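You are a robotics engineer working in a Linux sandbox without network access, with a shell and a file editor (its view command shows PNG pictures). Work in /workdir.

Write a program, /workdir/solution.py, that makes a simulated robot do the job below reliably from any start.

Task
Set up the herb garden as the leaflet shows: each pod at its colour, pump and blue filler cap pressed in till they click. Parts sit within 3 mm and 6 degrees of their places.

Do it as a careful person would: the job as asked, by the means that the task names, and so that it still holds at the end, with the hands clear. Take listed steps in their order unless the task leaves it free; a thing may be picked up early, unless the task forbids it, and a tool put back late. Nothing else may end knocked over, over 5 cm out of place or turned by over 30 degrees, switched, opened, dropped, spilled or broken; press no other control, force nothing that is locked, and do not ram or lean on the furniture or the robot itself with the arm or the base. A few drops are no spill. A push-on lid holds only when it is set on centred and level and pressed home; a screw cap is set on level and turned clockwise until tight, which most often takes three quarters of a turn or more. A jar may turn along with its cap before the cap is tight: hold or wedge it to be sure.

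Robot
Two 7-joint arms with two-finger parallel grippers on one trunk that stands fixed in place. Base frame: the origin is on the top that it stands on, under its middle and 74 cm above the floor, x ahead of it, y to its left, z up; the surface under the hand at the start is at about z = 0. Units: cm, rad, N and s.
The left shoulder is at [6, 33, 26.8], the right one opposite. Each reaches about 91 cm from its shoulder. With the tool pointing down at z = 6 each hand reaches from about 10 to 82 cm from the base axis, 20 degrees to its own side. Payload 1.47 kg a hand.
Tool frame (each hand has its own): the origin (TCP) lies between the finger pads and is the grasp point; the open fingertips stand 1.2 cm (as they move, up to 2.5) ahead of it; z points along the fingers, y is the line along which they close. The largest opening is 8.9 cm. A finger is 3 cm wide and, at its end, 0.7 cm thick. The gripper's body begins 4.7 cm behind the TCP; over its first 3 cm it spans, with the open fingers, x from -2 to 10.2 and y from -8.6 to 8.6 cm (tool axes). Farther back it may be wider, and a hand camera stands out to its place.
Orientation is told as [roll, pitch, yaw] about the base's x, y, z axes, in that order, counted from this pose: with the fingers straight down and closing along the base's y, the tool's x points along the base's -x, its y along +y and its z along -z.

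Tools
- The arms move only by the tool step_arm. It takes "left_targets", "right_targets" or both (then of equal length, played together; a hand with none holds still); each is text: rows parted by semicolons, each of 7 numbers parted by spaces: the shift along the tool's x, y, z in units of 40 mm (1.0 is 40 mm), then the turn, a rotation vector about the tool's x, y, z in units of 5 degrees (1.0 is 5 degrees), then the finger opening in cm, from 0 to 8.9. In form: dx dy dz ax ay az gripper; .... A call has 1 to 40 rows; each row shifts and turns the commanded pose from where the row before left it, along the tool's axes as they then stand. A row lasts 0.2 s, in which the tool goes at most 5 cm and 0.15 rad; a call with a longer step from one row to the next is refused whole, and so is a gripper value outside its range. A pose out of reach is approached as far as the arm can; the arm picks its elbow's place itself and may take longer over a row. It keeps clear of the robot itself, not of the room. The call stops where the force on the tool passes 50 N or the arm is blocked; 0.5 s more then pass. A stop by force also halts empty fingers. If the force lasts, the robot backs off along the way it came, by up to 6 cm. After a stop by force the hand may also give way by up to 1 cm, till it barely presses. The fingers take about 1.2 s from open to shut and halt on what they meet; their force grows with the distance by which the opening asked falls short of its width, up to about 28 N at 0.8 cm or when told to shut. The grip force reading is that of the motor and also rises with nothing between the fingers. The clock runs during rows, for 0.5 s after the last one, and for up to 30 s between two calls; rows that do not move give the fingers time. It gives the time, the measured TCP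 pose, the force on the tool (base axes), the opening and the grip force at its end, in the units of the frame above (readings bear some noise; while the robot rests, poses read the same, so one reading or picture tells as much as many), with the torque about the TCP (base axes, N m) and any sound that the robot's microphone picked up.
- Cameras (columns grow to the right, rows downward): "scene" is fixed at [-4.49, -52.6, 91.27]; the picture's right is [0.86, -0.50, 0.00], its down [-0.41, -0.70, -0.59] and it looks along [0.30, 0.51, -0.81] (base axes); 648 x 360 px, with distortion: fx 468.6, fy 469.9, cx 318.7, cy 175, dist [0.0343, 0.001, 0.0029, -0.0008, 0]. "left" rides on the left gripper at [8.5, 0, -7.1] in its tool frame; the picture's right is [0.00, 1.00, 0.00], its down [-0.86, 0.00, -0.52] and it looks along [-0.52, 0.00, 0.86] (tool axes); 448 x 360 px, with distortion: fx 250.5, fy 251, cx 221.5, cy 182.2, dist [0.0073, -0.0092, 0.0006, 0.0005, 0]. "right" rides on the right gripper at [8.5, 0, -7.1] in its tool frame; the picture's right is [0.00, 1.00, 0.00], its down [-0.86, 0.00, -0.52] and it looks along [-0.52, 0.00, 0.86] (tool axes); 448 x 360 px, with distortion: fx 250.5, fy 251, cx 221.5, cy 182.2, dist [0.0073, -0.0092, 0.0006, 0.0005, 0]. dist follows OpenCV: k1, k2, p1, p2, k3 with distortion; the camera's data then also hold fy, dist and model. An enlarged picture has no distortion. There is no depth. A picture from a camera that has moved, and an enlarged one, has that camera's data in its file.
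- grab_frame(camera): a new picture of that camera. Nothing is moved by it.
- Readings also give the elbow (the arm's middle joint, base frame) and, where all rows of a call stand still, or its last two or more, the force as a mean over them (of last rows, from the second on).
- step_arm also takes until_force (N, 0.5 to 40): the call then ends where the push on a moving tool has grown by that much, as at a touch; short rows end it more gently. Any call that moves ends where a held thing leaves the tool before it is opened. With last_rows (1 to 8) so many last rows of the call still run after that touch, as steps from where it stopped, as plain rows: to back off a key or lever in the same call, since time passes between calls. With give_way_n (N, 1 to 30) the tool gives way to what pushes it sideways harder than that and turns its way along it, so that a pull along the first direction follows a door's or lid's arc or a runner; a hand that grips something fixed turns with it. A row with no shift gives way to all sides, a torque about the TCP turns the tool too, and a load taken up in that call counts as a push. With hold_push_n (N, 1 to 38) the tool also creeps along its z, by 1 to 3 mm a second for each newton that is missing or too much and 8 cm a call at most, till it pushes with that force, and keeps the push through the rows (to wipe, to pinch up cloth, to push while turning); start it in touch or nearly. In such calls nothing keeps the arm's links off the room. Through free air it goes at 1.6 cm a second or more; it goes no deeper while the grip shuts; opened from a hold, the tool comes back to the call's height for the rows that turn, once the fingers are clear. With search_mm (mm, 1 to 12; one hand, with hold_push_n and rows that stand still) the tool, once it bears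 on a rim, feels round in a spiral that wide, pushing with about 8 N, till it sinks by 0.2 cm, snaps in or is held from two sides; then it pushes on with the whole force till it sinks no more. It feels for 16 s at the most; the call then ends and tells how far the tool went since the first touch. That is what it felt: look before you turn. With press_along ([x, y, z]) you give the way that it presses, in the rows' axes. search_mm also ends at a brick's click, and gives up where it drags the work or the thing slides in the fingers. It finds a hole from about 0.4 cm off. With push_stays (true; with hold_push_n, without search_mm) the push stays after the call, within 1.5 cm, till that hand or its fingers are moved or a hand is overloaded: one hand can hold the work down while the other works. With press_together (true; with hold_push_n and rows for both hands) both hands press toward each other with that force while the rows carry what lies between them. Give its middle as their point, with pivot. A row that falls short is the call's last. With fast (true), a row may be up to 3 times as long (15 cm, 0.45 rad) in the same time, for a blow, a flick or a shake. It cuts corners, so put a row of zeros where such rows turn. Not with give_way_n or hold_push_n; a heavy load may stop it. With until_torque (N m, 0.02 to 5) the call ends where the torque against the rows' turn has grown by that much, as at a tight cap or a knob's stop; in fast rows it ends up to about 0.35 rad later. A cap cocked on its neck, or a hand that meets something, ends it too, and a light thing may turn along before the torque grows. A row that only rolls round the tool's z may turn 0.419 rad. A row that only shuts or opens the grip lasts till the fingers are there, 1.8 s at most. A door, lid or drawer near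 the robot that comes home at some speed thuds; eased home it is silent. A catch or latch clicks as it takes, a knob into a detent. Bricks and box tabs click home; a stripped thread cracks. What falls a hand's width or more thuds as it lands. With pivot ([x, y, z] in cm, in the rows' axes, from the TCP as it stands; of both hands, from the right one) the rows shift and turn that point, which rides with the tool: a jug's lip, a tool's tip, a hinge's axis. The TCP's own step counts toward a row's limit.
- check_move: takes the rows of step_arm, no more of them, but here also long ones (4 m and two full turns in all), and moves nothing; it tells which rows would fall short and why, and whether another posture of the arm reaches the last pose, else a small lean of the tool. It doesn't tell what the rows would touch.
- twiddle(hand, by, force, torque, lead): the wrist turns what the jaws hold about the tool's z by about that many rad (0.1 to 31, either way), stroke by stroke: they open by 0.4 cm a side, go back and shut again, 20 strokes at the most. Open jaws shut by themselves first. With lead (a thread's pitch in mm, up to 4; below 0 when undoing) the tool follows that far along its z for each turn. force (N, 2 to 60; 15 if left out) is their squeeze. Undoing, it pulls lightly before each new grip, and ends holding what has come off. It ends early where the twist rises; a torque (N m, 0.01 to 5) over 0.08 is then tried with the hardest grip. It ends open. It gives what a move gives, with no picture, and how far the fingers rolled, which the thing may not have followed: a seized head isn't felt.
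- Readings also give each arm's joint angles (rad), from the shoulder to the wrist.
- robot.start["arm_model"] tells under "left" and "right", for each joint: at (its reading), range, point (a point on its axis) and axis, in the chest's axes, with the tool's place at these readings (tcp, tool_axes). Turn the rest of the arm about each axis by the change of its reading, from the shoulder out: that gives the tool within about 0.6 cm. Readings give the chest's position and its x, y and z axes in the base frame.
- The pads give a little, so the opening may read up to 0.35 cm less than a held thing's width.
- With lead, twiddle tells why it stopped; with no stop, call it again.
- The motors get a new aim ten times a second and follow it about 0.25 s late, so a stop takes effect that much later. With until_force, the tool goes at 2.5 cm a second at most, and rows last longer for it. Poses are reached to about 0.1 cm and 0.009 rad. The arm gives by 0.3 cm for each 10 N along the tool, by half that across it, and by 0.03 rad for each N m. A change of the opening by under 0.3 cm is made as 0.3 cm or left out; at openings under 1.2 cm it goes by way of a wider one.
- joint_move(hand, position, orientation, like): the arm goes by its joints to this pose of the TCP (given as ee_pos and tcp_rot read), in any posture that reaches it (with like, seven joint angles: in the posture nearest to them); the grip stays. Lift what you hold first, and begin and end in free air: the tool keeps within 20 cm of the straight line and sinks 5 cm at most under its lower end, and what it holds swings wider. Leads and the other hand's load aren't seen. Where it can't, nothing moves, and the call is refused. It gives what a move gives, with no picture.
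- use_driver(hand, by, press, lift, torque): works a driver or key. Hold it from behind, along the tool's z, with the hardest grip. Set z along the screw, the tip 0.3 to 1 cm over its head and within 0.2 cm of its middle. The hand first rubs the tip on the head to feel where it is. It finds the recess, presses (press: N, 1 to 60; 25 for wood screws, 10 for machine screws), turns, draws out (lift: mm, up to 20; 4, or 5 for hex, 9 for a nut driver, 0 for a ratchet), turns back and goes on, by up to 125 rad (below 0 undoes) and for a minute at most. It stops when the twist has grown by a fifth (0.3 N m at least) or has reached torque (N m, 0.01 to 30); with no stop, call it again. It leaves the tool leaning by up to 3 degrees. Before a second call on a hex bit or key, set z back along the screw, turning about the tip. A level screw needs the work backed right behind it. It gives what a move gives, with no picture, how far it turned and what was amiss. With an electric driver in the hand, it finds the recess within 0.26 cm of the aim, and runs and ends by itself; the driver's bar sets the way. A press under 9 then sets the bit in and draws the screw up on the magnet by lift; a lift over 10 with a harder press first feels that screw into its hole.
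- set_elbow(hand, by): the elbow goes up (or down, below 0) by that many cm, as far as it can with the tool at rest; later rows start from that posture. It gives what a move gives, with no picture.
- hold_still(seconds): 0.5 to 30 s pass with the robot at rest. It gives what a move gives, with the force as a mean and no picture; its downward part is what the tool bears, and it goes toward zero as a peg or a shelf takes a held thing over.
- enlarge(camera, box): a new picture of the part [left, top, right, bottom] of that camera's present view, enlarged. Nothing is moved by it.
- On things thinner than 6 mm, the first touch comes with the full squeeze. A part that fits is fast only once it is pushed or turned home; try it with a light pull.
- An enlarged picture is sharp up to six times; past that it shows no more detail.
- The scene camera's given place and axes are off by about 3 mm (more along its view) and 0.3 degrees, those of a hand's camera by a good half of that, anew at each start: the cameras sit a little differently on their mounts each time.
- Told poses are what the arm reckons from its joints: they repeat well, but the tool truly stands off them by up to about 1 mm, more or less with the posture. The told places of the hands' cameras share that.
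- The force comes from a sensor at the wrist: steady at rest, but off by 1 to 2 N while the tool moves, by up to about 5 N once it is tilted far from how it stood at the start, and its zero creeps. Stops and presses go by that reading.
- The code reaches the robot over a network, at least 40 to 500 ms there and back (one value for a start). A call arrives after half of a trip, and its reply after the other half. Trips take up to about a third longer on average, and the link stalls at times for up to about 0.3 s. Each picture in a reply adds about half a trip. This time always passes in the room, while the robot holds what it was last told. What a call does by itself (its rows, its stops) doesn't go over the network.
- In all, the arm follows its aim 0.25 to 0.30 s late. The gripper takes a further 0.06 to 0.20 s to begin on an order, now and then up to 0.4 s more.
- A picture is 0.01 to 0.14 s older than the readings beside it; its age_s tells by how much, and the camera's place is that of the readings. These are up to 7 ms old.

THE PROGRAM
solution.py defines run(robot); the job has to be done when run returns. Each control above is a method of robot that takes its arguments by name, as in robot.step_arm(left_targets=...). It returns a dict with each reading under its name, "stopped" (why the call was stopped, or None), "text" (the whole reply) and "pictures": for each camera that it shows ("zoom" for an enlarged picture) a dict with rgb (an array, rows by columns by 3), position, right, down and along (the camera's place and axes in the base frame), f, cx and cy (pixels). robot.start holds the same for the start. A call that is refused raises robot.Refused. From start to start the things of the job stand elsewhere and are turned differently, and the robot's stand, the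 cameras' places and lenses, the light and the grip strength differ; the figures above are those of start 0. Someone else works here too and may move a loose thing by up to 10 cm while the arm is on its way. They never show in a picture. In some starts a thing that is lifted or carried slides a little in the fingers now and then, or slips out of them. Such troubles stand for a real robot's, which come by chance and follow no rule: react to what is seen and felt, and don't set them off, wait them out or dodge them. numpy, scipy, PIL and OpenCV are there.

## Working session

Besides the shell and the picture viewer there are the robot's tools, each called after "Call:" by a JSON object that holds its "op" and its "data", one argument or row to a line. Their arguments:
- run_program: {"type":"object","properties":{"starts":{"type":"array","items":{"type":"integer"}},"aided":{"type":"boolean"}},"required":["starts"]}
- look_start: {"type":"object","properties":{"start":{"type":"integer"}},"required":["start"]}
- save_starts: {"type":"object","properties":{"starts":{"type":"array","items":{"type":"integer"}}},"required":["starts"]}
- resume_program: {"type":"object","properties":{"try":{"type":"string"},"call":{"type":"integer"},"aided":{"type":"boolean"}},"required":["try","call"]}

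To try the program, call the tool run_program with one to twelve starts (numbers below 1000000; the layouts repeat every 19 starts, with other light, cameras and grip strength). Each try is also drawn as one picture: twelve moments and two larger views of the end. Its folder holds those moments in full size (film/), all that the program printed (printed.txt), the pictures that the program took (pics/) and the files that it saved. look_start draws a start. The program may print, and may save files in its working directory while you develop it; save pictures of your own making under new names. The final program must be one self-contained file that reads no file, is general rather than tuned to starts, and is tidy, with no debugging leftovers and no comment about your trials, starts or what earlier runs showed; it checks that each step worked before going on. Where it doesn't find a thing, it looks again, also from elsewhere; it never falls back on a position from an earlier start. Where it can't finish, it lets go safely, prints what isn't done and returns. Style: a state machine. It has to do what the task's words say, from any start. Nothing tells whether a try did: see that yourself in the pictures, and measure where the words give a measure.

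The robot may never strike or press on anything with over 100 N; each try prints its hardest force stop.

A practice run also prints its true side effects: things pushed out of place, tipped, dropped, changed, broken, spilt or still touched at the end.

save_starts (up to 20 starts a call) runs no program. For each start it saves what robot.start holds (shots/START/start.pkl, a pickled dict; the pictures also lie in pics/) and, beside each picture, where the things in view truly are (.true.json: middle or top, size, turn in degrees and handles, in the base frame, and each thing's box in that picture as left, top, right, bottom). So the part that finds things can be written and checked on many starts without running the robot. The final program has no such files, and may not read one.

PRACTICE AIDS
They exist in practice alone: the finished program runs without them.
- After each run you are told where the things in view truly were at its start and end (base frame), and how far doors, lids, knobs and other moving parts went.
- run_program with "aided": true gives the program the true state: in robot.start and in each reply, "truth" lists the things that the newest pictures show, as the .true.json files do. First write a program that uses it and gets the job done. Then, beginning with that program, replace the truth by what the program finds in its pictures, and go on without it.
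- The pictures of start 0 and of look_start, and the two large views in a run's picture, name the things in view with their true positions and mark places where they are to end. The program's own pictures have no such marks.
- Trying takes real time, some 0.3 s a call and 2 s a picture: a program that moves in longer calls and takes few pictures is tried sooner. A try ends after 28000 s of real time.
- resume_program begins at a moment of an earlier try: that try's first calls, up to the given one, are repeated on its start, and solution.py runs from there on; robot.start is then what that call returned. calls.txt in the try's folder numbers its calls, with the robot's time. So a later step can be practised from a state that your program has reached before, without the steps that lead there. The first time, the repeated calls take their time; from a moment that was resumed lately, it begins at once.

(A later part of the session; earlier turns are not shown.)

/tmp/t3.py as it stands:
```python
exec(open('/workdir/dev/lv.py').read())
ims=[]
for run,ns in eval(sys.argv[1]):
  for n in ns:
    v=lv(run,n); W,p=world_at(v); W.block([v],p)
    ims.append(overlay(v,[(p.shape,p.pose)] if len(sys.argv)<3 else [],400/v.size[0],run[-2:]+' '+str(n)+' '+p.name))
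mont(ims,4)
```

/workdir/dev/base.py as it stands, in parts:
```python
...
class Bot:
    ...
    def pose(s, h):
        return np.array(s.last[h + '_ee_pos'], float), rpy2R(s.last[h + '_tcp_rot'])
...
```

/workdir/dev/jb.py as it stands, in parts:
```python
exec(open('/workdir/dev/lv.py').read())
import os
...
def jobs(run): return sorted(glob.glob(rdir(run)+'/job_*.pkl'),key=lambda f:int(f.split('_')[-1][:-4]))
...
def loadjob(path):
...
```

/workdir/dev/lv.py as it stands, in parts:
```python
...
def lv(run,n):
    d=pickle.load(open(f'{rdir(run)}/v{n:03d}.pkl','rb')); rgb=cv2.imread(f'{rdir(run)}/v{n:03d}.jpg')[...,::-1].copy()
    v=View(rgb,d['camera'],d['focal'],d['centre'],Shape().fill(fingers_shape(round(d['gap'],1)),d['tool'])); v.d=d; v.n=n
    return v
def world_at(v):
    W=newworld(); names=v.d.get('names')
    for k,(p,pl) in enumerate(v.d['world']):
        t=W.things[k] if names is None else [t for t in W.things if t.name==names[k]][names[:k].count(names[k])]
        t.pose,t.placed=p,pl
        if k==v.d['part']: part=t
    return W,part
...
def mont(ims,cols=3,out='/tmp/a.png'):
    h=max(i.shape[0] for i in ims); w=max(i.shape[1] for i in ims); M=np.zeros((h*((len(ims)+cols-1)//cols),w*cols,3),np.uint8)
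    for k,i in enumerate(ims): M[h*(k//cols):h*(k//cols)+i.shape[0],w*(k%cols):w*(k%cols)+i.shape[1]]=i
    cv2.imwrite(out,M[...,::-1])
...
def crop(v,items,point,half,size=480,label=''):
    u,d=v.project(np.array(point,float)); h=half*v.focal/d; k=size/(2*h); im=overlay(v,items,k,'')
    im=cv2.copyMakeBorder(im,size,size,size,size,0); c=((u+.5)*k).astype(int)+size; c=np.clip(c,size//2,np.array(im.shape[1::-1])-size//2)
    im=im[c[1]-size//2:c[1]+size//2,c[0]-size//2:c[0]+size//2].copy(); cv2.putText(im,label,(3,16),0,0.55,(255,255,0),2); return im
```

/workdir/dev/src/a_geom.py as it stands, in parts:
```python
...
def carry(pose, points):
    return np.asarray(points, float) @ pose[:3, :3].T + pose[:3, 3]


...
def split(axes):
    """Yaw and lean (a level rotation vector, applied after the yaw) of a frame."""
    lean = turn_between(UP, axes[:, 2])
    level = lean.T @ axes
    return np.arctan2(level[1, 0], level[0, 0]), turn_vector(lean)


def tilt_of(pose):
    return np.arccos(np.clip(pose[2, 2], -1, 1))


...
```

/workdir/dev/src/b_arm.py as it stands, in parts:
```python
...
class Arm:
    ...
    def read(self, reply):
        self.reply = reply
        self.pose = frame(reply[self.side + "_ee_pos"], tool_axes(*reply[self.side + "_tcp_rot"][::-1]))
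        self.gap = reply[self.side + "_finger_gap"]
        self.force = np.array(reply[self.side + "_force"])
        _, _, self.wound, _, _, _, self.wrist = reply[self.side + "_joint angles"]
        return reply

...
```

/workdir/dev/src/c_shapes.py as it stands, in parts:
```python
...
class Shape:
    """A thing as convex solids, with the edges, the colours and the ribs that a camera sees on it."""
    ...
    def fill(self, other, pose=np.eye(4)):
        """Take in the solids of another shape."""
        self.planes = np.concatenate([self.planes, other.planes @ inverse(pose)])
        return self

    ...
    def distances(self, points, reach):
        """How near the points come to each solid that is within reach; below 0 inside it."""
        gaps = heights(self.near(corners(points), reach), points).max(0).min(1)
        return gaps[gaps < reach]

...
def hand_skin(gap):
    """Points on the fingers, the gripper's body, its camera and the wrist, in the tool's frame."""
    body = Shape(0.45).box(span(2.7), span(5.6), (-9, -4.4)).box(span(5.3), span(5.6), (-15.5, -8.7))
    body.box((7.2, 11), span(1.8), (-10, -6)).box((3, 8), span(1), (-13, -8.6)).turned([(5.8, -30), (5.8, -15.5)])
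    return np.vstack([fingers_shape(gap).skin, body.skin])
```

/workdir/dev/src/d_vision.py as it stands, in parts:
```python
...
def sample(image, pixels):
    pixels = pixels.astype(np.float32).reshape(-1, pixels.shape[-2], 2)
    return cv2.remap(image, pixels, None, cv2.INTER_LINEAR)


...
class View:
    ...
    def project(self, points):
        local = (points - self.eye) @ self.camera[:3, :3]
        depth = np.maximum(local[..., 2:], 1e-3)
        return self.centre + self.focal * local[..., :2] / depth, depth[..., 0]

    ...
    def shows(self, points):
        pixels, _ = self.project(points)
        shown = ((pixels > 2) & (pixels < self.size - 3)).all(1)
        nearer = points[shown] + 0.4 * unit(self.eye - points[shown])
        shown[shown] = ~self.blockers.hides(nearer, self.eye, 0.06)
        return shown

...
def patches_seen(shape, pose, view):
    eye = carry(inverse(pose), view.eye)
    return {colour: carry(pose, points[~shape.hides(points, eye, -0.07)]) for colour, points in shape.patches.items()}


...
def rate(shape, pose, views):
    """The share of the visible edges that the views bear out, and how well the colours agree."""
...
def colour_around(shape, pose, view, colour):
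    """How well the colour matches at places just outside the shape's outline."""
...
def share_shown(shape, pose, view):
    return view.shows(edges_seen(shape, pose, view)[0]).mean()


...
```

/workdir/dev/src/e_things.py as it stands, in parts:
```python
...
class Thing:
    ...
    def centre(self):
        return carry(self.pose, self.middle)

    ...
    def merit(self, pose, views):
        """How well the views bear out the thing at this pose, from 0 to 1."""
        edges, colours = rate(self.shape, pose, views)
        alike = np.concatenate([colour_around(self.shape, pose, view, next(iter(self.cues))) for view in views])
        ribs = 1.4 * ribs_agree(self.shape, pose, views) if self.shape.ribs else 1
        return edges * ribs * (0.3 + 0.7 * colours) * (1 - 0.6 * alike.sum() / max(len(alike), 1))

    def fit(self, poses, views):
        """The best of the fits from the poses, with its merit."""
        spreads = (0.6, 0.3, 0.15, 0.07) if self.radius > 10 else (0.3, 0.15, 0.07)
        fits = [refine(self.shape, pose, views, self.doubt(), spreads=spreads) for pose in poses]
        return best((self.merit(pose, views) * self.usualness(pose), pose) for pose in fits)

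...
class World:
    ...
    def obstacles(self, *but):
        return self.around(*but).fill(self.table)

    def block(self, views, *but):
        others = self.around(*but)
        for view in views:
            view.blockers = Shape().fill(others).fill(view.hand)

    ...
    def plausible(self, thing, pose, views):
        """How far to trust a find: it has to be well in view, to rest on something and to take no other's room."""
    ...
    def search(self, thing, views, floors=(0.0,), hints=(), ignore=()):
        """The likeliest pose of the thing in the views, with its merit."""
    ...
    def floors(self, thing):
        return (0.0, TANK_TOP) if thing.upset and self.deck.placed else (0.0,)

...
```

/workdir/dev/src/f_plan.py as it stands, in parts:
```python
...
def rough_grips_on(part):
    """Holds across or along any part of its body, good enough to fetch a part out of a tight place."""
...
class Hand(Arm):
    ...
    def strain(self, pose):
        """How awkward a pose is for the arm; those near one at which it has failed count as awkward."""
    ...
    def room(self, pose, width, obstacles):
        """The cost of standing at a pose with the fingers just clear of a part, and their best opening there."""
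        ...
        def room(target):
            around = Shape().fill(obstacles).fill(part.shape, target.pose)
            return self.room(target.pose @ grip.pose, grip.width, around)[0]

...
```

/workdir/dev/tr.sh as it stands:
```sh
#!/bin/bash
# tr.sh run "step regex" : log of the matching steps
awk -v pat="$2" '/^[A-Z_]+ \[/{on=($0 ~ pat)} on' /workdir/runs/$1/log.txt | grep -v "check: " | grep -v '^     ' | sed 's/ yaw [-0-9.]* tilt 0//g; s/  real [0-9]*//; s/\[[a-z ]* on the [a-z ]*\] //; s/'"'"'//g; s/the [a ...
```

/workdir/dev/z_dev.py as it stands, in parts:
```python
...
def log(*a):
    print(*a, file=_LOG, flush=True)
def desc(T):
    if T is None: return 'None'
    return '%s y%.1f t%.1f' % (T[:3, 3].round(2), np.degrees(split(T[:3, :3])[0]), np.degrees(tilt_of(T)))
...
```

```bash
cd /workdir/dev; cat > brief.sh <<'E'
#!/bin/bash
./tr.sh "$1" "$2" | grep -E "DROP|TROUBLE|grip to|^ part|^SURVEY|^SET_ASIDE|^INSERT|confirm|^ search" | sed 's/ \[[-0-9. ]*\] \[[-0-9. ]*\]//; s/TROUBLE Trouble//; s/grip to_seat//; s/ open [0-9.]* \[[-0-9. ]*\]//; s/ call / /' | tr '\n' '|' | sed 's/| */|/g' | fold -w 4000; echo
E
chmod +x brief.sh; ./brief.sh 025_start60 "pump on" | cut -c500-3500; echo; ./brief.sh 025_start57 "cone on the (green|purple|red)"
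```

```text
v3 cone 0.48|search v3 cone 0.36|search v3 dome 0.43|search v3 dome 0.41|search v3 dome 0.41|search v3 dome 0.36|search v4 pump 0.78|search v5 pump 0.61|part [28.1 50.84 1.66] y-23.8 t82.7 |confirm v6 pump True merit 0.56 |part [28.1 50.77 1.55] y-23.6 t83.0 |False pitch 75 lean 9 twist 0.42 w 4.0 cost 2.6|SET_ASIDE left 35|search v8 pump 0.64|search v9 pump 0.57|part [14.73 7.7 1.26] y150.5 t92.1 |confirm v10 pump True merit 0.66 |part [14.73 7.66 1.25] y149.8 t90.6 |False pitch 45 lean 46 twist -1.73 w 4.0 cost 1.5|SET_ASIDE left 56|search v12 pump 0.85|part [15.95 10.07 0.09] y-60.0 t0.0 |confirm v13 pump True merit 0.62 |part [15.97 10.06 -0.17] y-60.3 t0.0 |True pitch 0 lean 0 twist 1.68 w 4.0 cost 0.0|DROP pump [18.28 8.72 12.93] y-74.9 t0.3|!! TROUBLE Slipped the pump slipped out of the fingers|SURVEY left 79|search v14 pump 0.43|search v15 pump 0.58|search v16 pump 0.55|part [15.38 4.05 1.94] y-122.7 t92.9 |confirm v17 pump True merit 0.35 |part [15.38 4.05 1.93] y-122.9 t92.3 |False pitch 105 lean 13 twist 2.16 w 2.8 cost 5.3|SET_ASIDE left 98|search v19 pump 0.48|search v20 pump 0.60|part [18.65 9.59 2.09] y59.7 t92.8 |confirm v21 pump True merit 0.58 |part [18.62 9.54 2.2 ] y59.7 t92.9 |False pitch 60 lean 33 twist -1.69 w 2.8 cost 1.6|SET_ASIDE left 123|search v23 pump 0.48|search v24 pump 0.55|part [18.83 9.89 2.07] y61.2 t92.7 |confirm v25 pump True merit 0.56 |part [18.79 9.83 2.2 ] y61.0 t92.7 |False pitch 60 lean 33 twist -1.68 w 2.8 cost 1.6|SET_ASIDE left 149|search v27 pump 0.45|search v28 pump 0.54|part [18.84 9.9 2.13] y60.7 t92.7 |confirm v29 pump True merit 0.63 |part [18.81 9.87 2.23] y60.6 t93.1 |False pitch 60 lean 33 twist -1.70 w 2.8 cost 1.6|SET_ASIDE left 173|search v31 pump 0.43|search v32 pump 0.52|part [18.83 9.83 2.13] y61.1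 t92.6 |confirm v33 pump True merit 0.55 |part [18.82 9.82 2.17] y61.1 t92.7 |False pitch 60 lean 33 twist -1.69 w 2.8 cost 1.6|SET_ASIDE left 198|search v35 pump 0.50|search v36 pump 0.57|part [18.82 9.87 2. ] y60.3 t92.7 |confirm v37 pump True merit 0.43 |part [18.79 9.82 2.11] y59.8 t92.8 |False pitch 60 lean 33 twist -1.71 w 2.8 cost 1.6|SET_ASIDE left 223|search v39 pump 0.41|search v40 pump 0.55|part [18.91 9.8 2.07] y60.8 t92.7 |confirm v41 pump True merit 0.54 |part [18.88 9.76 2.19] y60.7 t92.8 |False pitch 60 lean 33 twist -1.69 w 2.8 cost 1.6|SET_ASIDE left 248|search v43 pump 0.43|search v44 pump 0.55|part [18.95 10.15 2.12] y61.0 t92.7 |confirm v45 pump True merit 0.51 |part [18.93 10.12 2.2 ] y60.8 t92.8 |False pitch 60 lean 33 twist -1.70 w 2.8 cost 1.6|SET_ASIDE left 272|search v47 pump 0.47|search v48 pump 0.56|part [18.96 9.81 2.1 ] y61.3 t92.8 |confirm v49 pump True merit 0.48 |part [18.94 9.78 2.18] y61.1 t92.8 |False pitch 60 lean 33 twist -1.68 w 2.8 cost 1.6|SET_ASIDE left 298|

 search v40 cone 1.18|part [ 24.27 -19.07 0.61] y2.0 t0.0 TRUE d[-0.03 0.13 -0.29]|confirm v41 cone True merit 0.75 TRUE d[-0.04 0.05 -0.33]|part [ 24.26 -19.16 0.57] y2.0 t0.0 TRUE d[-0.04 0.05 -0.33]|True pitch 0 lean 0 twist -0.71 w 2.3 cost 0.0|DROP cone [30.89 -4.41 13.17] y-0.2 t0.5|!! TROUBLE Slipped the cone slipped out of the fingers|SURVEY right 212|search v42 cone 0.43|search v43 cone 0.45|search v44 cone 0.36|part [34.43 -4.05 0.93] y176.4 t83.2 TRUE d[1.7 0.84 0.19] yaw -64.0 tilt 85|confirm v45 cone False merit 0.10 TRUE d[ 1.48 0.89 -0.2 ] yaw -64.0 tilt 85|!!  it is not where it was|SURVEY right 228|search v46 cone 0.33|search v47 cone 0.43|search v48 cone 0.47|part [31.27 -4.02 0.69] y130.4 t84.0 TRUE d[ 0.14 0.09 -0.08] yaw -64.0 tilt 85|confirm v49 cone True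 merit 0.55 TRUE d[ 0.13 0.07 -0.15] yaw -64.0 tilt 85|part [31.26 -4.03 0.6 ] y130.3 t83.5 TRUE d[ 0.13 0.07 -0.15] yaw -64.0 tilt 85|False pitch 90 lean 7 twist -1.68 w 4.4 cost 6.6|SET_ASIDE right 247|search v51 cone 0.48|search v52 cone 0.63|part [ 44.2 -39.33 0.78] y120.3 t85.0 TRUE d[ 0.08 -0.11 -0.03] yaw -73.0 tilt 85|confirm v53 cone True merit 0.71 TRUE d[ 0.07 -0.02 -0.17] yaw -73.0 tilt 85|part [ 44.19 -39.25 0.62] y120.5 t84.5 TRUE d[ 0.07 -0.02 -0.17] yaw -73.0 tilt 85|True pitch 45 lean 39 twist 0.47 w 2.3 cost 1.3|INSERT right 275|search v57 cone 1.16|part [ 24.6 -13.61 0.58] y0.5 t0.0 TRUE d[-0. 0.09 -0.32]|confirm v58 cone True merit 0.76 TRUE d[ 0.02 0.09 -0.1 ]|part [ 24.62 -13.61 0.8 ] y0.5 t0.0 TRUE d[ 0.02 0.09 -0.1 ]|True pitch 0 lean 0 twist 0.70 w 2.3 cost 0.0|DROP cone [27.68 -1.12 13.11] y-1.1 t0.2|!! TROUBLE Slipped the cone slipped out of the fingers|SURVEY right 296|search v59 cone 0.36|search v60 cone 0.53|search v61 cone 0.59|part [43.14 -2.53 0.74] y-105.8 t83.6 TRUE d[-0.04 0.11 -0.02] yaw 87.0 tilt 85|confirm v62 cone True merit 0.37 TRUE d[-0.04 0.06 -0.11] yaw 87.0 tilt 85|part [43.13 -2.57 0.64] y-105.4 t83.4 TRUE d[-0.04 0.06 -0.11] yaw 87.0 tilt 85|True pitch 60 lean 27 twist -1.04 w 2.3 cost 2.6|SET_ASIDE right 331|!! TROUBLE Slipped the cone slipped out of the fingers|SURVEY right 333|search v63 cone 0.38|search v64 cone 0.48|search v65 cone 0.34|part [16.57 -3.66 2.09] y177.8 t84.1 TRUE d[-15.58 -0.87 1.31] yaw 85.0 tilt 85|confirm v66 cone False merit 0.10 TRUE d[-15.5 -0.9 1.58] yaw 85.0 tilt 85|!!  it is not where it was|SURVEY right 349|search v67 cone 0.30|search v70 cone 0.28|search v71 cone 0.35|search v72 cone 0.46|search v73 cone 0.39|part [20.24 -3.61 1.39] y177.3 t84.2 TRUE d[-11.89 -0.82 0.61] yaw 85.0 tilt 85|confirm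 v74 cone False merit 0.10 TRUE d[-11.79 -0.63 -1.36] yaw 85.0 tilt 85|!!  it is not where it was|SURVEY right 393|search v75 cone 0.33|search v76 cone 0.52|search v77 cone 0.34|part [29.46 -3.82 8.85] y177.7 t86.6 TRUE d[-2.67 -1.03 7.98] yaw 85.0 tilt 85|confirm v78 cone False merit 0.07 TRUE d[-2.77 -1. 7.5 ] yaw 85.0 tilt 85|!!  it is not where it was|SURVEY right 408|search v79 cone 0.33|search v80 cone 0.53|search v81 cone 0.46|part [30.12 -0.27 0.71] y93.4 t85.7 TRUE d[ 0.1 0.08 -0.13] yaw 85.0 tilt 85|!!  neither hand can get at it|search v82 cone 1.07|part [ 29.3 -19.23 0.57] y7.4 t0.0 TRUE d[ 0.1 -0.03 -0.33]|confirm v83 cone True merit 0.74 TRUE d[ 0.09 0.01 -0.11]|part [ 29.29 -19.19 0.79] y7.4 t0.0 TRUE d[ 0.09 0.01 -0.11]|True pitch 0 lean 0 twist -0.47 w 2.3 cost 0.0|INSERT right 436|search v92 cone 0.45|search v93 cone 0.46|part [30.18 -0.26 0.83] y71.9 t85.8 TRUE d[ 0.16 0.1 -0.01] yaw 85.0 tilt 85|!!  neither hand can get at it|search v94 cone 0.52|search v95 cone 0.39|part [29.97 -3.86 9.05] y175.7 t86.2 TRUE d[-2.16 -1.06 8.19] yaw 85.0 tilt 85|confirm v96 cone False merit 0.14 TRUE d[-2.26 -1.06 8.26] yaw 85.0 tilt 85|!!  it is not where it was|SURVEY right 487|!!  the right hand cannot bring its camera there|SURVEY right 500|!!  the right hand cannot bring its camera there|SURVEY right 513|!!  the right hand cannot bring its camera there|SURVEY right 526|!!  the rig
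ht hand cannot bring its camera there|SURVEY right 539|!!  the right hand cannot bring its camera there|SURVEY right 552|!!  the right hand cannot bring its camera there|SURVEY right 565|!!  the right hand cannot bring its camera there|SURVEY right 578|!!  the right hand cannot bring its camera there|SURVEY right 591|!!  the right hand cannot bring its camera there|SURVEY right 604|!!  the right hand cannot bring its camera there|!!  the right hand did not get through (out of reach)|
```

```bash
cd /workdir/runs; python - <<'E'
import cv2,glob,numpy as np
ims=[cv2.imread(sorted(glob.glob(f'025_start{s}/film/*'))[-1]) for s in (57,58,60,62)]
cv2.imwrite('/tmp/a.png',np.vstack([np.hstack(ims[:2]),np.hstack(ims[2:])]))
E
```

```text
(no output)
```

View /tmp/a.png

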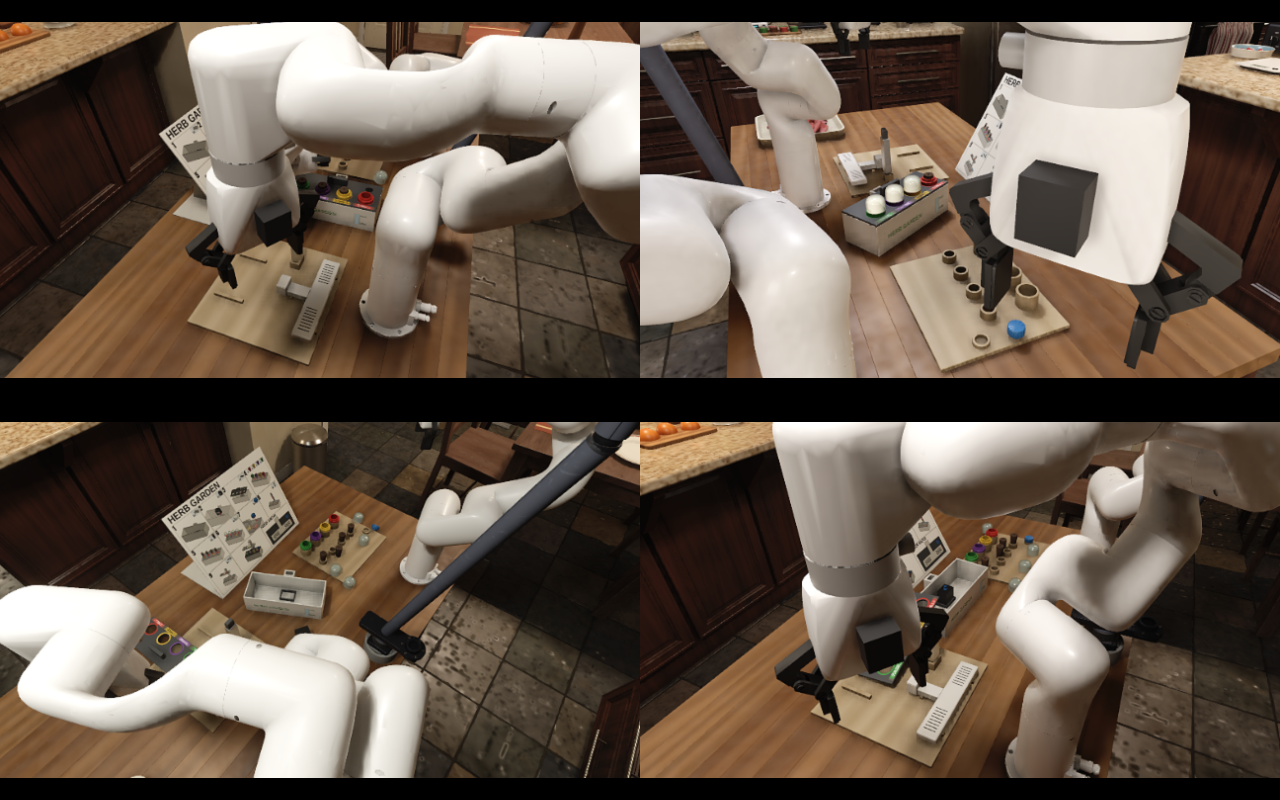

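```bash
cd /workdir/dev; awk '/call 116 /,/call 137 /' ../runs/025_start60/log.txt | cut -c1-170 | head -5; grep -n -A22 "SET_ASIDE.*call 149" ../runs/025_start60/log.txt | cut -c1-165; grep -B12 "PICK.*call 14[0-9]" ../runs/025_start60/log.txt | cut -c1-165;  grep -A16 "SURVEY.*call 487" ../runs/025_start57/log.txt | cut -c1-175 | head -8; grep -E "^4(7|8)[0-9] " ../runs/025_start57/joints.txt; grep -B16 -A3 "SET_ASIDE.*call 331" ../runs/025_start57/log.txt | cut -c1-175; grep DROP ../runs/025*/log.txt | cut -c1-200
```

```text
161:SET_ASIDE [pump on the tank] left call 149  real 581
162-  in hand v26 True merit 0.36 [ 0.15 -0.03 -0.18] [-0.1 -0.6 -0.4]
163-   #153 t347 {'until_force': 5.0} [20.59 12.96  3.81] F[0.8 0.2 1.1] gap 2.8 STOP | touch {}
164-  let go: errors [15.67 -0.87  1.65] F [0.8 0.2 1.1]
165-INSPECT [pump on the tank] left call 155  real 604
166-  search v27 pump 0.45
167-  search v28 pump 0.54
168-  part [18.84  9.9   2.13] y60.7 t92.7 
169-APPROACH [pump on the tank] left call 161  real 620
170-   #162 check: left hand would fall short: row 17, 18, 19, 20 (row 17: the arm would meet the robot's body; short by 0.4 cm and 0.227 rad; anothe
171-   #163 check: left hand would fall short: row 16, 17, 18 (row 16: the arm would meet the robot's body; short by 11.7 cm and 0.0 rad; another pos
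172-   #165 check: right hand would fall short: row 23, 24 (row 23: the arm is stretched; short by 2.0 cm and 0.0 rad; no clear posture reaches the l
173-   #166 check: right hand would fall short: row 19, 20, 21 (row 19: the arm would meet the other arm; short by 27.0 cm and 0.0 rad; no clear post
174-  confirm v29 pump True merit 0.63 [-0.03 -0.03  0.09] [-0.4  0.2 -0.1] 
175-  part [18.81  9.87  2.23] y60.6 t93.1 
176-  grip to_seat False pitch 60 lean 33 twist -1.70 open 4.4 [0.   0.   1.91] w 2.8 cost 1.6
177-PICK [pump on the tank] left call 169  real 657
178-  gap 2.8 F before [0.4 0.3 0.2] after [ 0.1  0.4 -0.3]
179-SET_ASIDE [pump on the tank] left call 173  real 673
180-  in hand v30 True merit 0.42 [ 0.2  -0.03 -0.17] [-0.1 -0.5 -0.6]
181-   #177 t394 {'until_force': 5.0} [20.65 12.89  3.83] F[0.1 0.1 1.4] gap 2.8 STOP | touch {}
182-  let go: errors [15.58 -0.85  1.65] F [0.1 0.1 1.4]
183-INSPECT [pump on the tank] left call 179  real 702
INSPECT [pump on the tank] left call 129  real 533
  search v23 pump 0.48
  search v24 pump 0.55
  part [18.83  9.89  2.07] y61.2 t92.7 
APPROACH [pump on the tank] left call 135  real 543
   #136 check: left hand would fall short: row 16, 17, 18 (row 16: the arm would meet the robot's body; short by 12.8 cm and 0.0 rad; another pos
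   #137 check: left hand would fall short: row 16, 17, 18 (row 16: the arm would meet the other arm; short by 19.0 cm and 0.0 rad; no clear postu
   #139 check: right hand would fall short: row 23, 24 (row 23: the arm is stretched; short by 2.3 cm and 0.0 rad; no clear posture reaches the l
   #140 check: right hand would fall short: row 19, 20, 21 (row 19: the arm would meet the other arm; short by 26.9 cm and 0.0 rad; no clear post
  confirm v25 pump True merit 0.56 [-0.04 -0.06  0.13] [-0.  -0.2 -0. ] 
  part [18.79  9.83  2.2 ] y61.0 t92.7 
  grip to_seat False pitch 60 lean 33 twist -1.68 open 4.4 [0.   0.   1.91] w 2.8 cost 1.6
PICK [pump on the tank] left call 143  real 567
SURVEY [cone on the red pod] right call 487  real 1501
   #488 check: right hand would fall short: row 1 (row 1: the arm is stretched; short by 6.1 cm and 0.0 rad; another posture of the arm reaches t
   #489 check: right hand would fall short: row 1 (row 1: the arm is stretched; short by 6.1 cm and 0.0 rad; another posture of the arm reaches t
   #490 check: right hand would fall short: row 1 (row 1: the arm is stretched; short by 6.1 cm and 0.0 rad; another posture of the arm reaches t
   #491 check: right hand would fall short: row 1 (row 1: the arm is stretched; short by 6.1 cm and 0.0 rad; another posture of the arm reaches t
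   #492 check: right hand would fall short: row 1 (row 1: the arm is stretched; short by 6.1 cm and 0.0 rad; another posture of the arm reaches t
   #493 check: right hand would fall short: row 1 (row 1: the arm is stretched; short by 6.1 cm and 0.0 rad; another posture of the arm reaches t
   #494 check: right hand would fall short: row 1 (row 1: the arm is stretched; short by 6.1 cm and 0.0 rad; another posture of the arm reaches t
470 step_arm right [ 2.98 -0.46 -1.64  1.61 -0.2   1.66  1.07] [25.  8. 33.] [ 0.  -0.3 -2.8] [ 20. -30.  53.]
471 joint_move right [ 0.64 -0.62  0.12  2.29  0.07  1.46  0.67] [ 27. -11.  33.] [ 0.   0.  -3.1] [ -4. -40.  54.]
473 step_arm right [ 1.39 -0.35 -0.56  2.92  0.33  0.01 -0.7 ] [31. -4. 12.] [-0.   0.5 -2. ] [  8. -39.  56.]
476 step_arm right [0.72 0.01 0.12 2.31 0.   0.82 0.85] [35. -0. 14.] [ 0.  -0.   3.1] [ 10. -29.  56.]
479 step_arm right [ 1.37 -0.35 -0.54  2.92  0.38  0.02 -0.73] [31. -4. 12.] [-0.   0.5 -2. ] [  8. -39.  56.]
482 step_arm right [ 0.69  0.01  0.16  2.3  -0.    0.83  0.85] [35. -0. 14.] [0.  0.  3.1] [ 10. -29.  56.]
485 step_arm right [ 1.27  1.1  -0.34  0.77 -0.07  2.25 -0.75] [32.  7. 15.] [-0.5 -0.9 -1.2] [16. -6. 36.]
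487 step_arm right [ 1.22  1.26 -0.34  0.44 -0.06  2.41 -0.77] [32.  8. 16.] [-0.5 -0.9 -1.2] [18. -6. 31.]
PICK [cone on the purple pod] right call 314  real 1028
  gap 2.3 F before [ 0.5 -0.6 -0.4] after [ 0.6 -0.3  0. ]
AIM [cone on the purple pod] right call 319  real 1041
   #320 check: right hand would fall short: row 7, 8 (row 7: the arm is stretched; short by 3.0 cm and 0.0 rad; no clear posture reaches the last
   #321 check: right hand would fall short: row 7, 8 (row 7: the arm is stretched; short by 3.1 cm and 0.0 rad; no clear posture reaches the last
   #322 check: right hand would fall short: row 8 (row 8: the arm would meet the robot's body; short by 2.0 cm and 0.0 rad; another posture of th
   #323 check: right hand would fall short: row 8 (row 8: the arm would meet the robot's body; short by 1.8 cm and 0.0 rad; another posture of th
   #324 check: right hand would fall short: row 8, 9 (row 8: the arm would meet the other arm; short by 5.5 cm and 0.0 rad; no clear posture reac
   #325 check: right hand would fall short: row 8, 9 (row 8: the arm would meet the other arm; short by 5.5 cm and 0.0 rad; no clear posture reac
   #326 check: right hand would fall short: row 7, 8 (row 7: the arm is stretched; short by 6.5 cm and 0.0 rad; no clear posture reaches the last
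   #327 check: right hand would fall short: row 5, 6, 7, 8 (row 5: the arm is stretched; short by 1.2 cm and 0.14 rad; no clear posture reaches t
   #328 check: right hand would fall short: row 5, 6, 7, 8 (row 5: the arm is stretched; short by 1.1 cm and 0.122 rad; no clear posture reaches 
   #329 check: right hand would fall short: row 5, 6, 7, 8 (row 5: the arm is stretched; short by 1.2 cm and 0.14 rad; no clear posture reaches t
   #330 check: right hand would fall short: row 5, 6, 7, 8 (row 5: the arm is stretched; short by 1.2 cm and 0.14 rad; no clear posture reaches t
   #331 check: right hand would fall short: row 5, 6, 7, 8 (row 5: the arm is stretched; short by 1.1 cm and 0.122 rad; no clear posture reaches 
  tank [24.97  5.83 -0.  ] y178.2 t0.1  TRUE d[0.04 0.24 0.  ] yaw 178.0 tilt 0 | part  TRUE d[-0.07  0.01  2.85] yaw 87.0 tilt 85
SET_ASIDE [cone on the purple pod] right call 331  real 1050
   #333 t559 {} [41.04 -7.69 16.94] F[ 0.7 -0.1 -0.3] gap 0.0 STOP | the held thing left the tool; the commanded pose is now the  {'heard': 'thud'}
  !! TROUBLE Slipped the cone slipped out of the fingers
RECOVER [cone on the purple pod] right call 333  real 1057
../runs/025_start57/log.txt:DROPS {'yellow pod on the deck': 0.36, 'cone on the green pod': 0.47, 'cone on the purple pod': 0.49, 'post on the tank': 0.76, 'hood on the post': 0.34}
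../runs/025_start57/log.txt:  DROP yellow pod [ 33.6  -11.43  12.95] y17.9 t0.3
../runs/025_start57/log.txt:  DROP cone [30.89 -4.41 13.17] y-0.2 t0.5
../runs/025_start57/log.txt:  DROP cone [27.68 -1.12 13.11] y-1.1 t0.2
../runs/025_start58/log.txt:DROPS {'cone on the purple pod': 0.58, 'dome on the red pod': 0.28, 'cap on the deck': 0.18, 'post on the tank': 0.4, 'hood on the post': 0.43}
../runs/025_start58/log.txt:  DROP cone [26.88  5.46 13.03] y4.4 t0.1
../runs/025_start58/log.txt:  DROP dome [31.93 -9.79 13.25] y-155.1 t0.3
../runs/025_start60/log.txt:DROPS {'pump on the tank': 0.13, 'deck on the tank': 0.43, 'green pod on the deck': 0.45, 'purple pod on the deck': 0.63, 'cone on the purple pod': 0.56}
../runs/025_start60/log.txt:  DROP pump [18.28  8.72 12.93] y-74.9 t0.3
../runs/025_start62/log.txt:DROPS {'deck on the tank': 0.28, 'yellow pod on the deck': 0.49, 'dome on the yellow pod': 0.51, 'post on the tank': 0.35, 'hood on the post': 0.72}
../runs/025_start62/log.txt:  DROP deck [41.6  16.06 17.74] y-94.3 t0.2
```

```bash
cd /workdir/dev; OMP_NUM_THREADS=1 python /tmp/t3.py "[('025_start57',(44,45,65,66,77,81,93,95))]"
```

```text
(no output)
```

View /tmp/a.png

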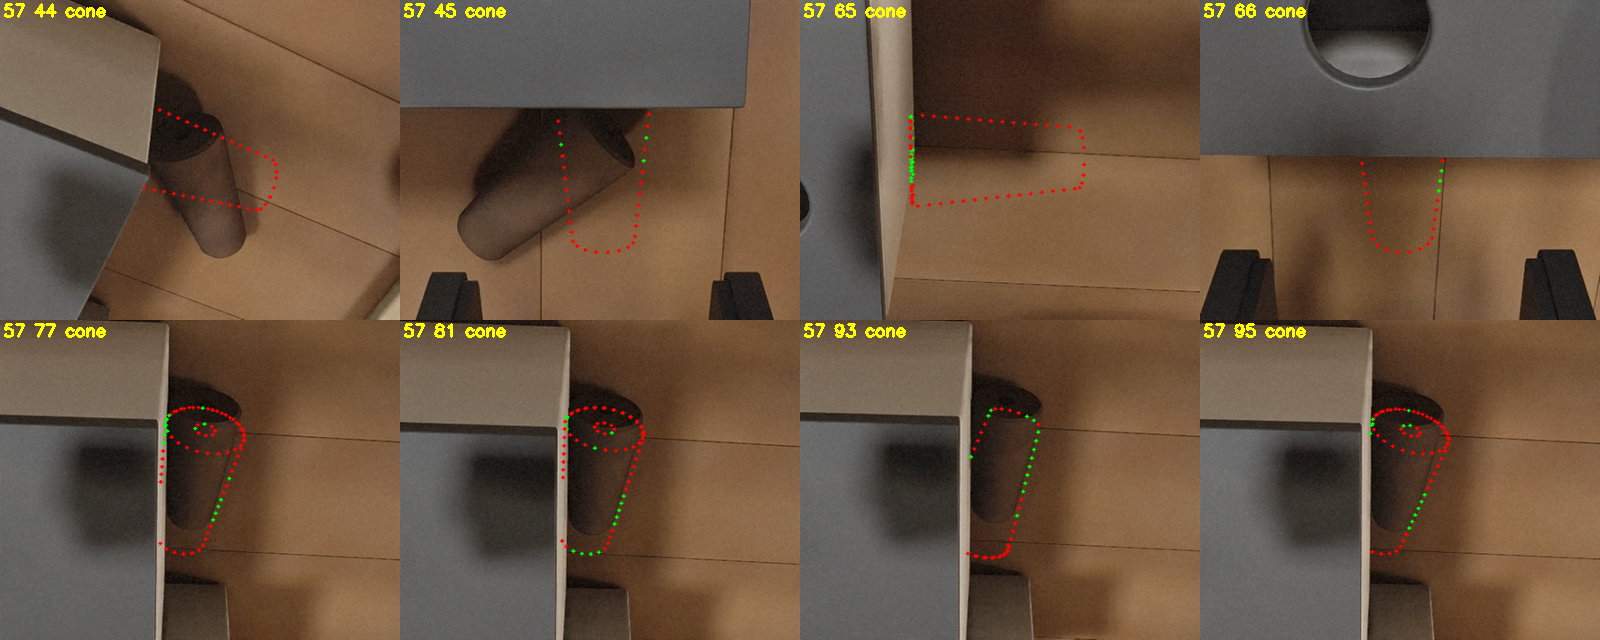

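```bash
cd /workdir/dev; grep -A14 "search v81" ../runs/025_start57/log.txt | cut -c1-175; cat > /tmp/c3.py <<'E'
exec(open('/workdir/dev/jb.py').read())
fs=jobs('025_start57'); f=[x for x in fs if int(x.split('_')[-1][:-4])>415][0]; print(f)
J=loadjob(f); W=J.world
print([(desc(c.pose),c.failures) for c in W.cones]); print(desc(W.tank.pose),desc(W.pod_board.pose))
part=[c for c in W.cones if tilt_of(c.pose)>1][0]; print(part.centre())
for side,h in J.hands.items():
    G=list(rough_grips_on(part)); ob=W.obstacles()
    ok=[(round(h.strain(part.pose@g.pose),1),round(h.room(part.pose@g.pose,g.width,ob)[0],1),round(g.width,1)) for g in G]
    print(side,len(G),[o for o in ok if o[1]<1e9])
for g in G:
    if g.width>4:
        T=part.pose@g.pose; pts=carry(T,hand_skin(round(g.width+.3,1))); hit=[t.name for t in W.things if t.pose is not None and len(Shape().fill(t.shape,t.pose).distances(pts,0.08))]+['table']*bool(pts[:,2].min()<.08)
        if T[1,2]>0.1 and T[0,1]>0: print(T[:3,3].round(1),T[:3,2].round(1),hit)
E
OMP_NUM_THREADS=1 python /tmp/c3.py
```

```text
  search v81 cone 0.46
  part [30.12 -0.27  0.71] y93.4 t85.7  TRUE d[ 0.1   0.08 -0.13] yaw 85.0 tilt 85
APPROACH [cone on the purple pod] right call 420  real 1269
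  !! TROUBLE Trouble neither hand can get at it
RECOVER [cone on the purple pod] right call 420  real 1281
INSPECT [cone on the purple pod] right call 420  real 1281
  search v82 cone 1.07
  part [ 29.3  -19.23   0.57] y7.4 t0.0  TRUE d[ 0.1  -0.03 -0.33] yaw 42.0 tilt 0
APPROACH [cone on the purple pod] right call 423  real 1298
  confirm v83 cone True merit 0.74 [-0.01  0.04  0.22] [  0.    0.  -11.2]  TRUE d[ 0.09  0.01 -0.11] yaw 42.0 tilt 0
  part [ 29.29 -19.19   0.79] y7.4 t0.0  TRUE d[ 0.09  0.01 -0.11] yaw 42.0 tilt 0
  grip to_seat True pitch 0 lean 0 twist -0.47 open 3.9 [0.   0.   2.03] w 2.3 cost 0.0
PICK [cone on the purple pod] right call 426  real 1305
  gap 2.3 F before [-0.1 -0.4 -0.3] after [ 0.2  0.1 -0.2]
AIM [cone on the purple pod] right call 430  real 1314
/workdir/runs/025_start57/job_420.pkl
[('[33.72  7.16  5.3 ] y178.2 t0.0', 0), ('[30.12 -0.27  0.71] y93.4 t85.7', 1), ('[ 29.09 -19.12   1.22] y-0.5 t0.7', 0), ('[ 25.86 -30.83  -0.07] y0.2 t4.1', 0)]
[24.97  5.83 -0.  ] y178.2 t0.1 [ 26.44 -24.02  -0.  ] y-93.4 t0.0
[32.3  -0.52  0.87]
left 554 []
right 554 []
[32.  -2.7  2.2] [ 0.1  0.2 -1. ] ['tank', 'table']
[31.9 -2.8  2.6] [ 0.1  0.2 -1. ] ['tank', 'table']
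[32.  -2.1  2.4] [ 0.1  0.2 -1. ] ['tank', 'table']
[32.  -2.2  2.7] [ 0.1  0.2 -1. ] ['tank', 'table']
[32.1 -1.6  2.5] [ 0.1  0.2 -1. ] ['tank', 'table']
[32.  -1.7  2.9] [ 0.1  0.2 -1. ] ['tank', 'table']
[32.1 -1.   2.7] [ 0.1  0.2 -1. ] ['tank', 'deck', 'table']
[32.1 -1.1  3. ] [ 0.1  0.2 -1. ] ['tank', 'deck']
[32.2 -0.4  2.8] [ 0.1  0.2 -1. ] ['tank', 'deck', 'table']
[32.1 -0.5  3.2] [ 0.1  0.2 -1. ] ['tank']
[32.2  0.2  3. ] [ 0.1  0.2 -1. ] ['tank', 'deck']
[32.2  0.1  3.3] [ 0.1  0.2 -1. ] ['tank', 'deck']
[32.3  0.7  3.2] [ 0.1  0.2 -1. ] ['tank', 'deck']
[32.2  0.7  3.5] [ 0.1  0.2 -1. ] ['tank', 'deck']
[32.  -3.   1.6] [ 0.1  0.5 -0.9] ['table']
[31.9 -3.2  1.9] [ 0.1  0.5 -0.9] ['table']
[32.  -2.5  1.9] [ 0.1  0.5 -0.9] ['tank', 'table']
[32.  -2.7  2.2] [ 0.1  0.5 -0.9] ['table']
[32.  -2.   2.2] [ 0.1  0.5 -0.9] ['tank', 'table']
[32.  -2.1  2.5] [ 0.1  0.5 -0.9] ['tank', 'table']
[32.1 -1.4  2.5] [ 0.1  0.5 -0.9] ['tank', 'table']
[32.  -1.6  2.8] [ 0.1  0.5 -0.9] ['tank', 'table']
[32.1 -0.9  2.8] [ 0.1  0.5 -0.9] ['tank', 'table']
[32.1 -1.1  3.1] [ 0.1  0.5 -0.9] ['tank']
[32.1 -0.4  3.1] [ 0.1  0.5 -0.9] ['tank']
[32.1 -0.6  3.4] [ 0.1  0.5 -0.9] ['tank']
[32.2  0.1  3.4] [ 0.1  0.5 -0.9] ['tank']
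[32.1 -0.1  3.7] [ 0.1  0.5 -0.9] ['tank']
[32.  -3.1  0.9] [ 0.1  0.7 -0.7] ['pod board', 'table']
[32.  -3.4  1.2] [ 0.1  0.7 -0.7] ['table']
[32.  -2.7  1.4] [ 0.1  0.7 -0.7] ['table']
[32.  -2.9  1.6] [ 0.1  0.7 -0.7] ['table']
[32.  -2.3  1.8] [ 0.1  0.7 -0.7] ['tank', 'table']
[32.  -2.5  2. ] [ 0.1  0.7 -0.7] ['table']
[32.1 -1.8  2.2] [ 0.1  0.7 -0.7] ['tank', 'table']
[32.  -2.1  2.5] [ 0.1  0.7 -0.7] ['tank', 'table']
[32.1 -1.4  2.6] [ 0.1  0.7 -0.7] ['tank', 'table']
[32.  -1.7  2.9] [ 0.1  0.7 -0.7] ['tank', 'table']
[32.1 -1.   3.1] [ 0.1  0.7 -0.7] ['tank']
[32.  -1.2  3.3] [ 0.1  0.7 -0.7] ['tank']
[32.1 -0.6  3.5] [ 0.1  0.7 -0.7] ['tank']
[32.1 -0.8  3.7] [ 0.1  0.7 -0.7] ['tank']
[32.1 -3.   0.3] [ 0.1  0.9 -0.5] ['pod board', 'cone', 'table']
[32.  -3.3  0.4] [ 0.1  0.9 -0.5] ['pod board', 'cone', 'table']
[32.1 -2.7  0.8] [ 0.1  0.9 -0.5] ['pod board', 'cone', 'table']
[32. -3.  1.] [ 0.1  0.9 -0.5] ['pod board', 'cone', 'table']
[32.1 -2.4  1.3] [ 0.1  0.9 -0.5] ['tank', 'pod board', 'cone', 'table']
[32.  -2.7  1.5] [ 0.1  0.9 -0.5] ['pod board', 'cone', 'table']
[32.1 -2.1  1.8] [ 0.1  0.9 -0.5] ['tank', 'pod board', 'cone', 'table']
[32.  -2.4  2. ] [ 0.1  0.9 -0.5] ['tank', 'pod board', 'cone', 'table']
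[32.  -1.8  2.3] [ 0.1  0.9 -0.5] ['tank', 'pod board', 'table']
[32.  -2.1  2.5] [ 0.1  0.9 -0.5] ['tank', 'pod board', 'cone', 'table']
[32.  -1.5  2.9] [ 0.1  0.9 -0.5] ['tank', 'pod board']
[32.  -1.8  3. ] [ 0.1  0.9 -0.5] ['tank', 'pod board']
[32.  -1.2  3.4] [ 0.1  0.9 -0.5] ['tank']
[32.  -1.5  3.5] [ 0.1  0.9 -0.5] ['tank', 'pod board']
```

```bash
cd /workdir/dev; cat > /tmp/c4.py <<'E'
exec(open('/workdir/dev/lv.py').read())
run='025_start57'
def pose_after(n):
    v=lv(run,n); W,p=world_at(v); return [c.pose for c in W.cones if c.pose is not None and tilt_of(c.pose)>1][0]
A=pose_after(49); B=pose_after(82); ims=[]
for n,T in [(42,A),(43,A),(44,A),(63,B),(64,B),(65,B),(72,B),(76,B),(77,B),(92,B),(93,B),(94,B)]:
    v=lv(run,n); W,p=world_at(v); p.upset=True; W.block([v],p)
    def parts(P):
        e,c=rate(p.shape,P,[v]); al=colour_around(p.shape,P,v,'peat'); pts=patches_seen(p.shape,P,v)['peat']; pts=pts[v.shows(pts)]
        rgb=sample(cv2.GaussianBlur(v.rgb.astype(np.float32),(0,0),1),v.project(pts)[0])[0].mean(0) if len(pts) else np.zeros(3); l=np.log(rgb+8)
        return 'm%.2f e%.2f c%.2f al%.2f sh%.2f pl%.2f w%.2f b%.0f'%(p.merit(P,[v]),e,c,al.mean() if len(al) else 0,share_shown(p.shape,P,v),W.plausible(p,P,[v]),l[0]-l[2],rgb.mean())
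    s,P=W.search(p,[v],W.floors(p)); W.block([v],p); Tt=p.fit([T],[v])[1]
    print(n,'true',parts(Tt),'| found %.2f'%s,parts(P),(carry(P,p.middle)-carry(T,p.middle)).round(1),'%.0f'%np.degrees(np.arccos(P[:3,2]@T[:3,2])))
    if n in(42,43,63,64,72,76,92,94): ims.append(crop(v,[(p.shape,P)],carry(P,p.middle),5,380,str(n)))
mont(ims,4)
E
OMP_NUM_THREADS=1 python /tmp/c4.py
```

```text
42 true m0.25 e0.36 c0.89 al0.39 sh1.00 pl1.00 w0.57 b30 | found 0.40 m0.43 e0.53 c0.88 al0.18 sh1.00 pl1.00 w0.54 b29 [-0.2  0.2  1.6] 3
43 true m0.39 e0.59 c0.86 al0.46 sh1.00 pl1.00 w0.59 b28 | found 0.36 m0.38 e0.53 c0.77 al0.24 sh1.00 pl1.00 w0.70 b28 [1.3 0.3 0.7] 98
44 true m0.47 e0.66 c0.88 al0.35 sh0.88 pl1.00 w0.52 b23 | found 0.31 m0.38 e0.61 c0.89 al0.56 sh0.83 pl1.00 w0.53 b20 [2.2 1.3 2.7] 108
63 true m0.36 e0.47 c0.86 al0.27 sh1.00 pl1.00 w0.51 b24 | found 0.39 m0.42 e0.59 c0.70 al0.15 sh1.00 pl1.00 w0.50 b42 [-14.4  -1.2   0.7] 94
64 true m0.00 e0.00 c0.00 al0.00 sh0.00 pl0.00 w0.00 b0 | found 0.25 m0.27 e0.52 c0.46 al0.30 sh0.90 pl1.00 w0.70 b60 [-15.8  -4.    0.8] 97
65 true m0.00 e0.00 c0.00 al0.00 sh0.00 pl0.00 w0.00 b0 | found 0.37 m0.39 e0.56 c0.71 al0.20 sh1.00 pl1.00 w0.56 b38 [-15.9  -0.9   0.6] 94
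72 true m0.00 e0.00 c0.00 al0.00 sh0.00 pl0.00 w0.00 b0 | found 0.37 m0.39 e0.64 c0.63 al0.27 sh0.85 pl1.00 w0.61 b40 [-12.4  -0.9   0.9] 94
76 true m0.40 e0.56 c0.81 al0.29 sh0.88 pl1.00 w0.65 b31 | found 0.43 m0.46 e0.58 c0.79 al0.12 sh0.88 pl1.00 w0.63 b34 [-0.1  0.1  1.4] 4
77 true m0.52 e0.66 c0.84 al0.18 sh1.00 pl1.00 w0.47 b25 | found 0.36 m0.39 e0.47 c0.92 al0.20 sh0.81 pl1.00 w0.54 b18 [0.5 0.3 0.6] 10
92 true m0.39 e0.51 c0.75 al0.14 sh0.78 pl1.00 w0.69 b31 | found 0.40 m0.43 e0.62 c0.83 al0.36 sh0.75 pl1.00 w0.68 b31 [0.1 0.3 1.4] 10
93 true m0.51 e0.64 c0.86 al0.20 sh0.88 pl1.00 w0.56 b19 | found 0.39 m0.42 e0.50 c0.89 al0.15 sh0.75 pl1.00 w0.54 b19 [0.5 0.3 0.6] 9
94 true m0.40 e0.51 c0.83 al0.18 sh0.79 pl1.00 w0.66 b29 | found 0.45 m0.48 e0.65 c0.76 al0.20 sh0.76 pl1.00 w0.68 b31 [0.1 0.3 1.4] 8
```

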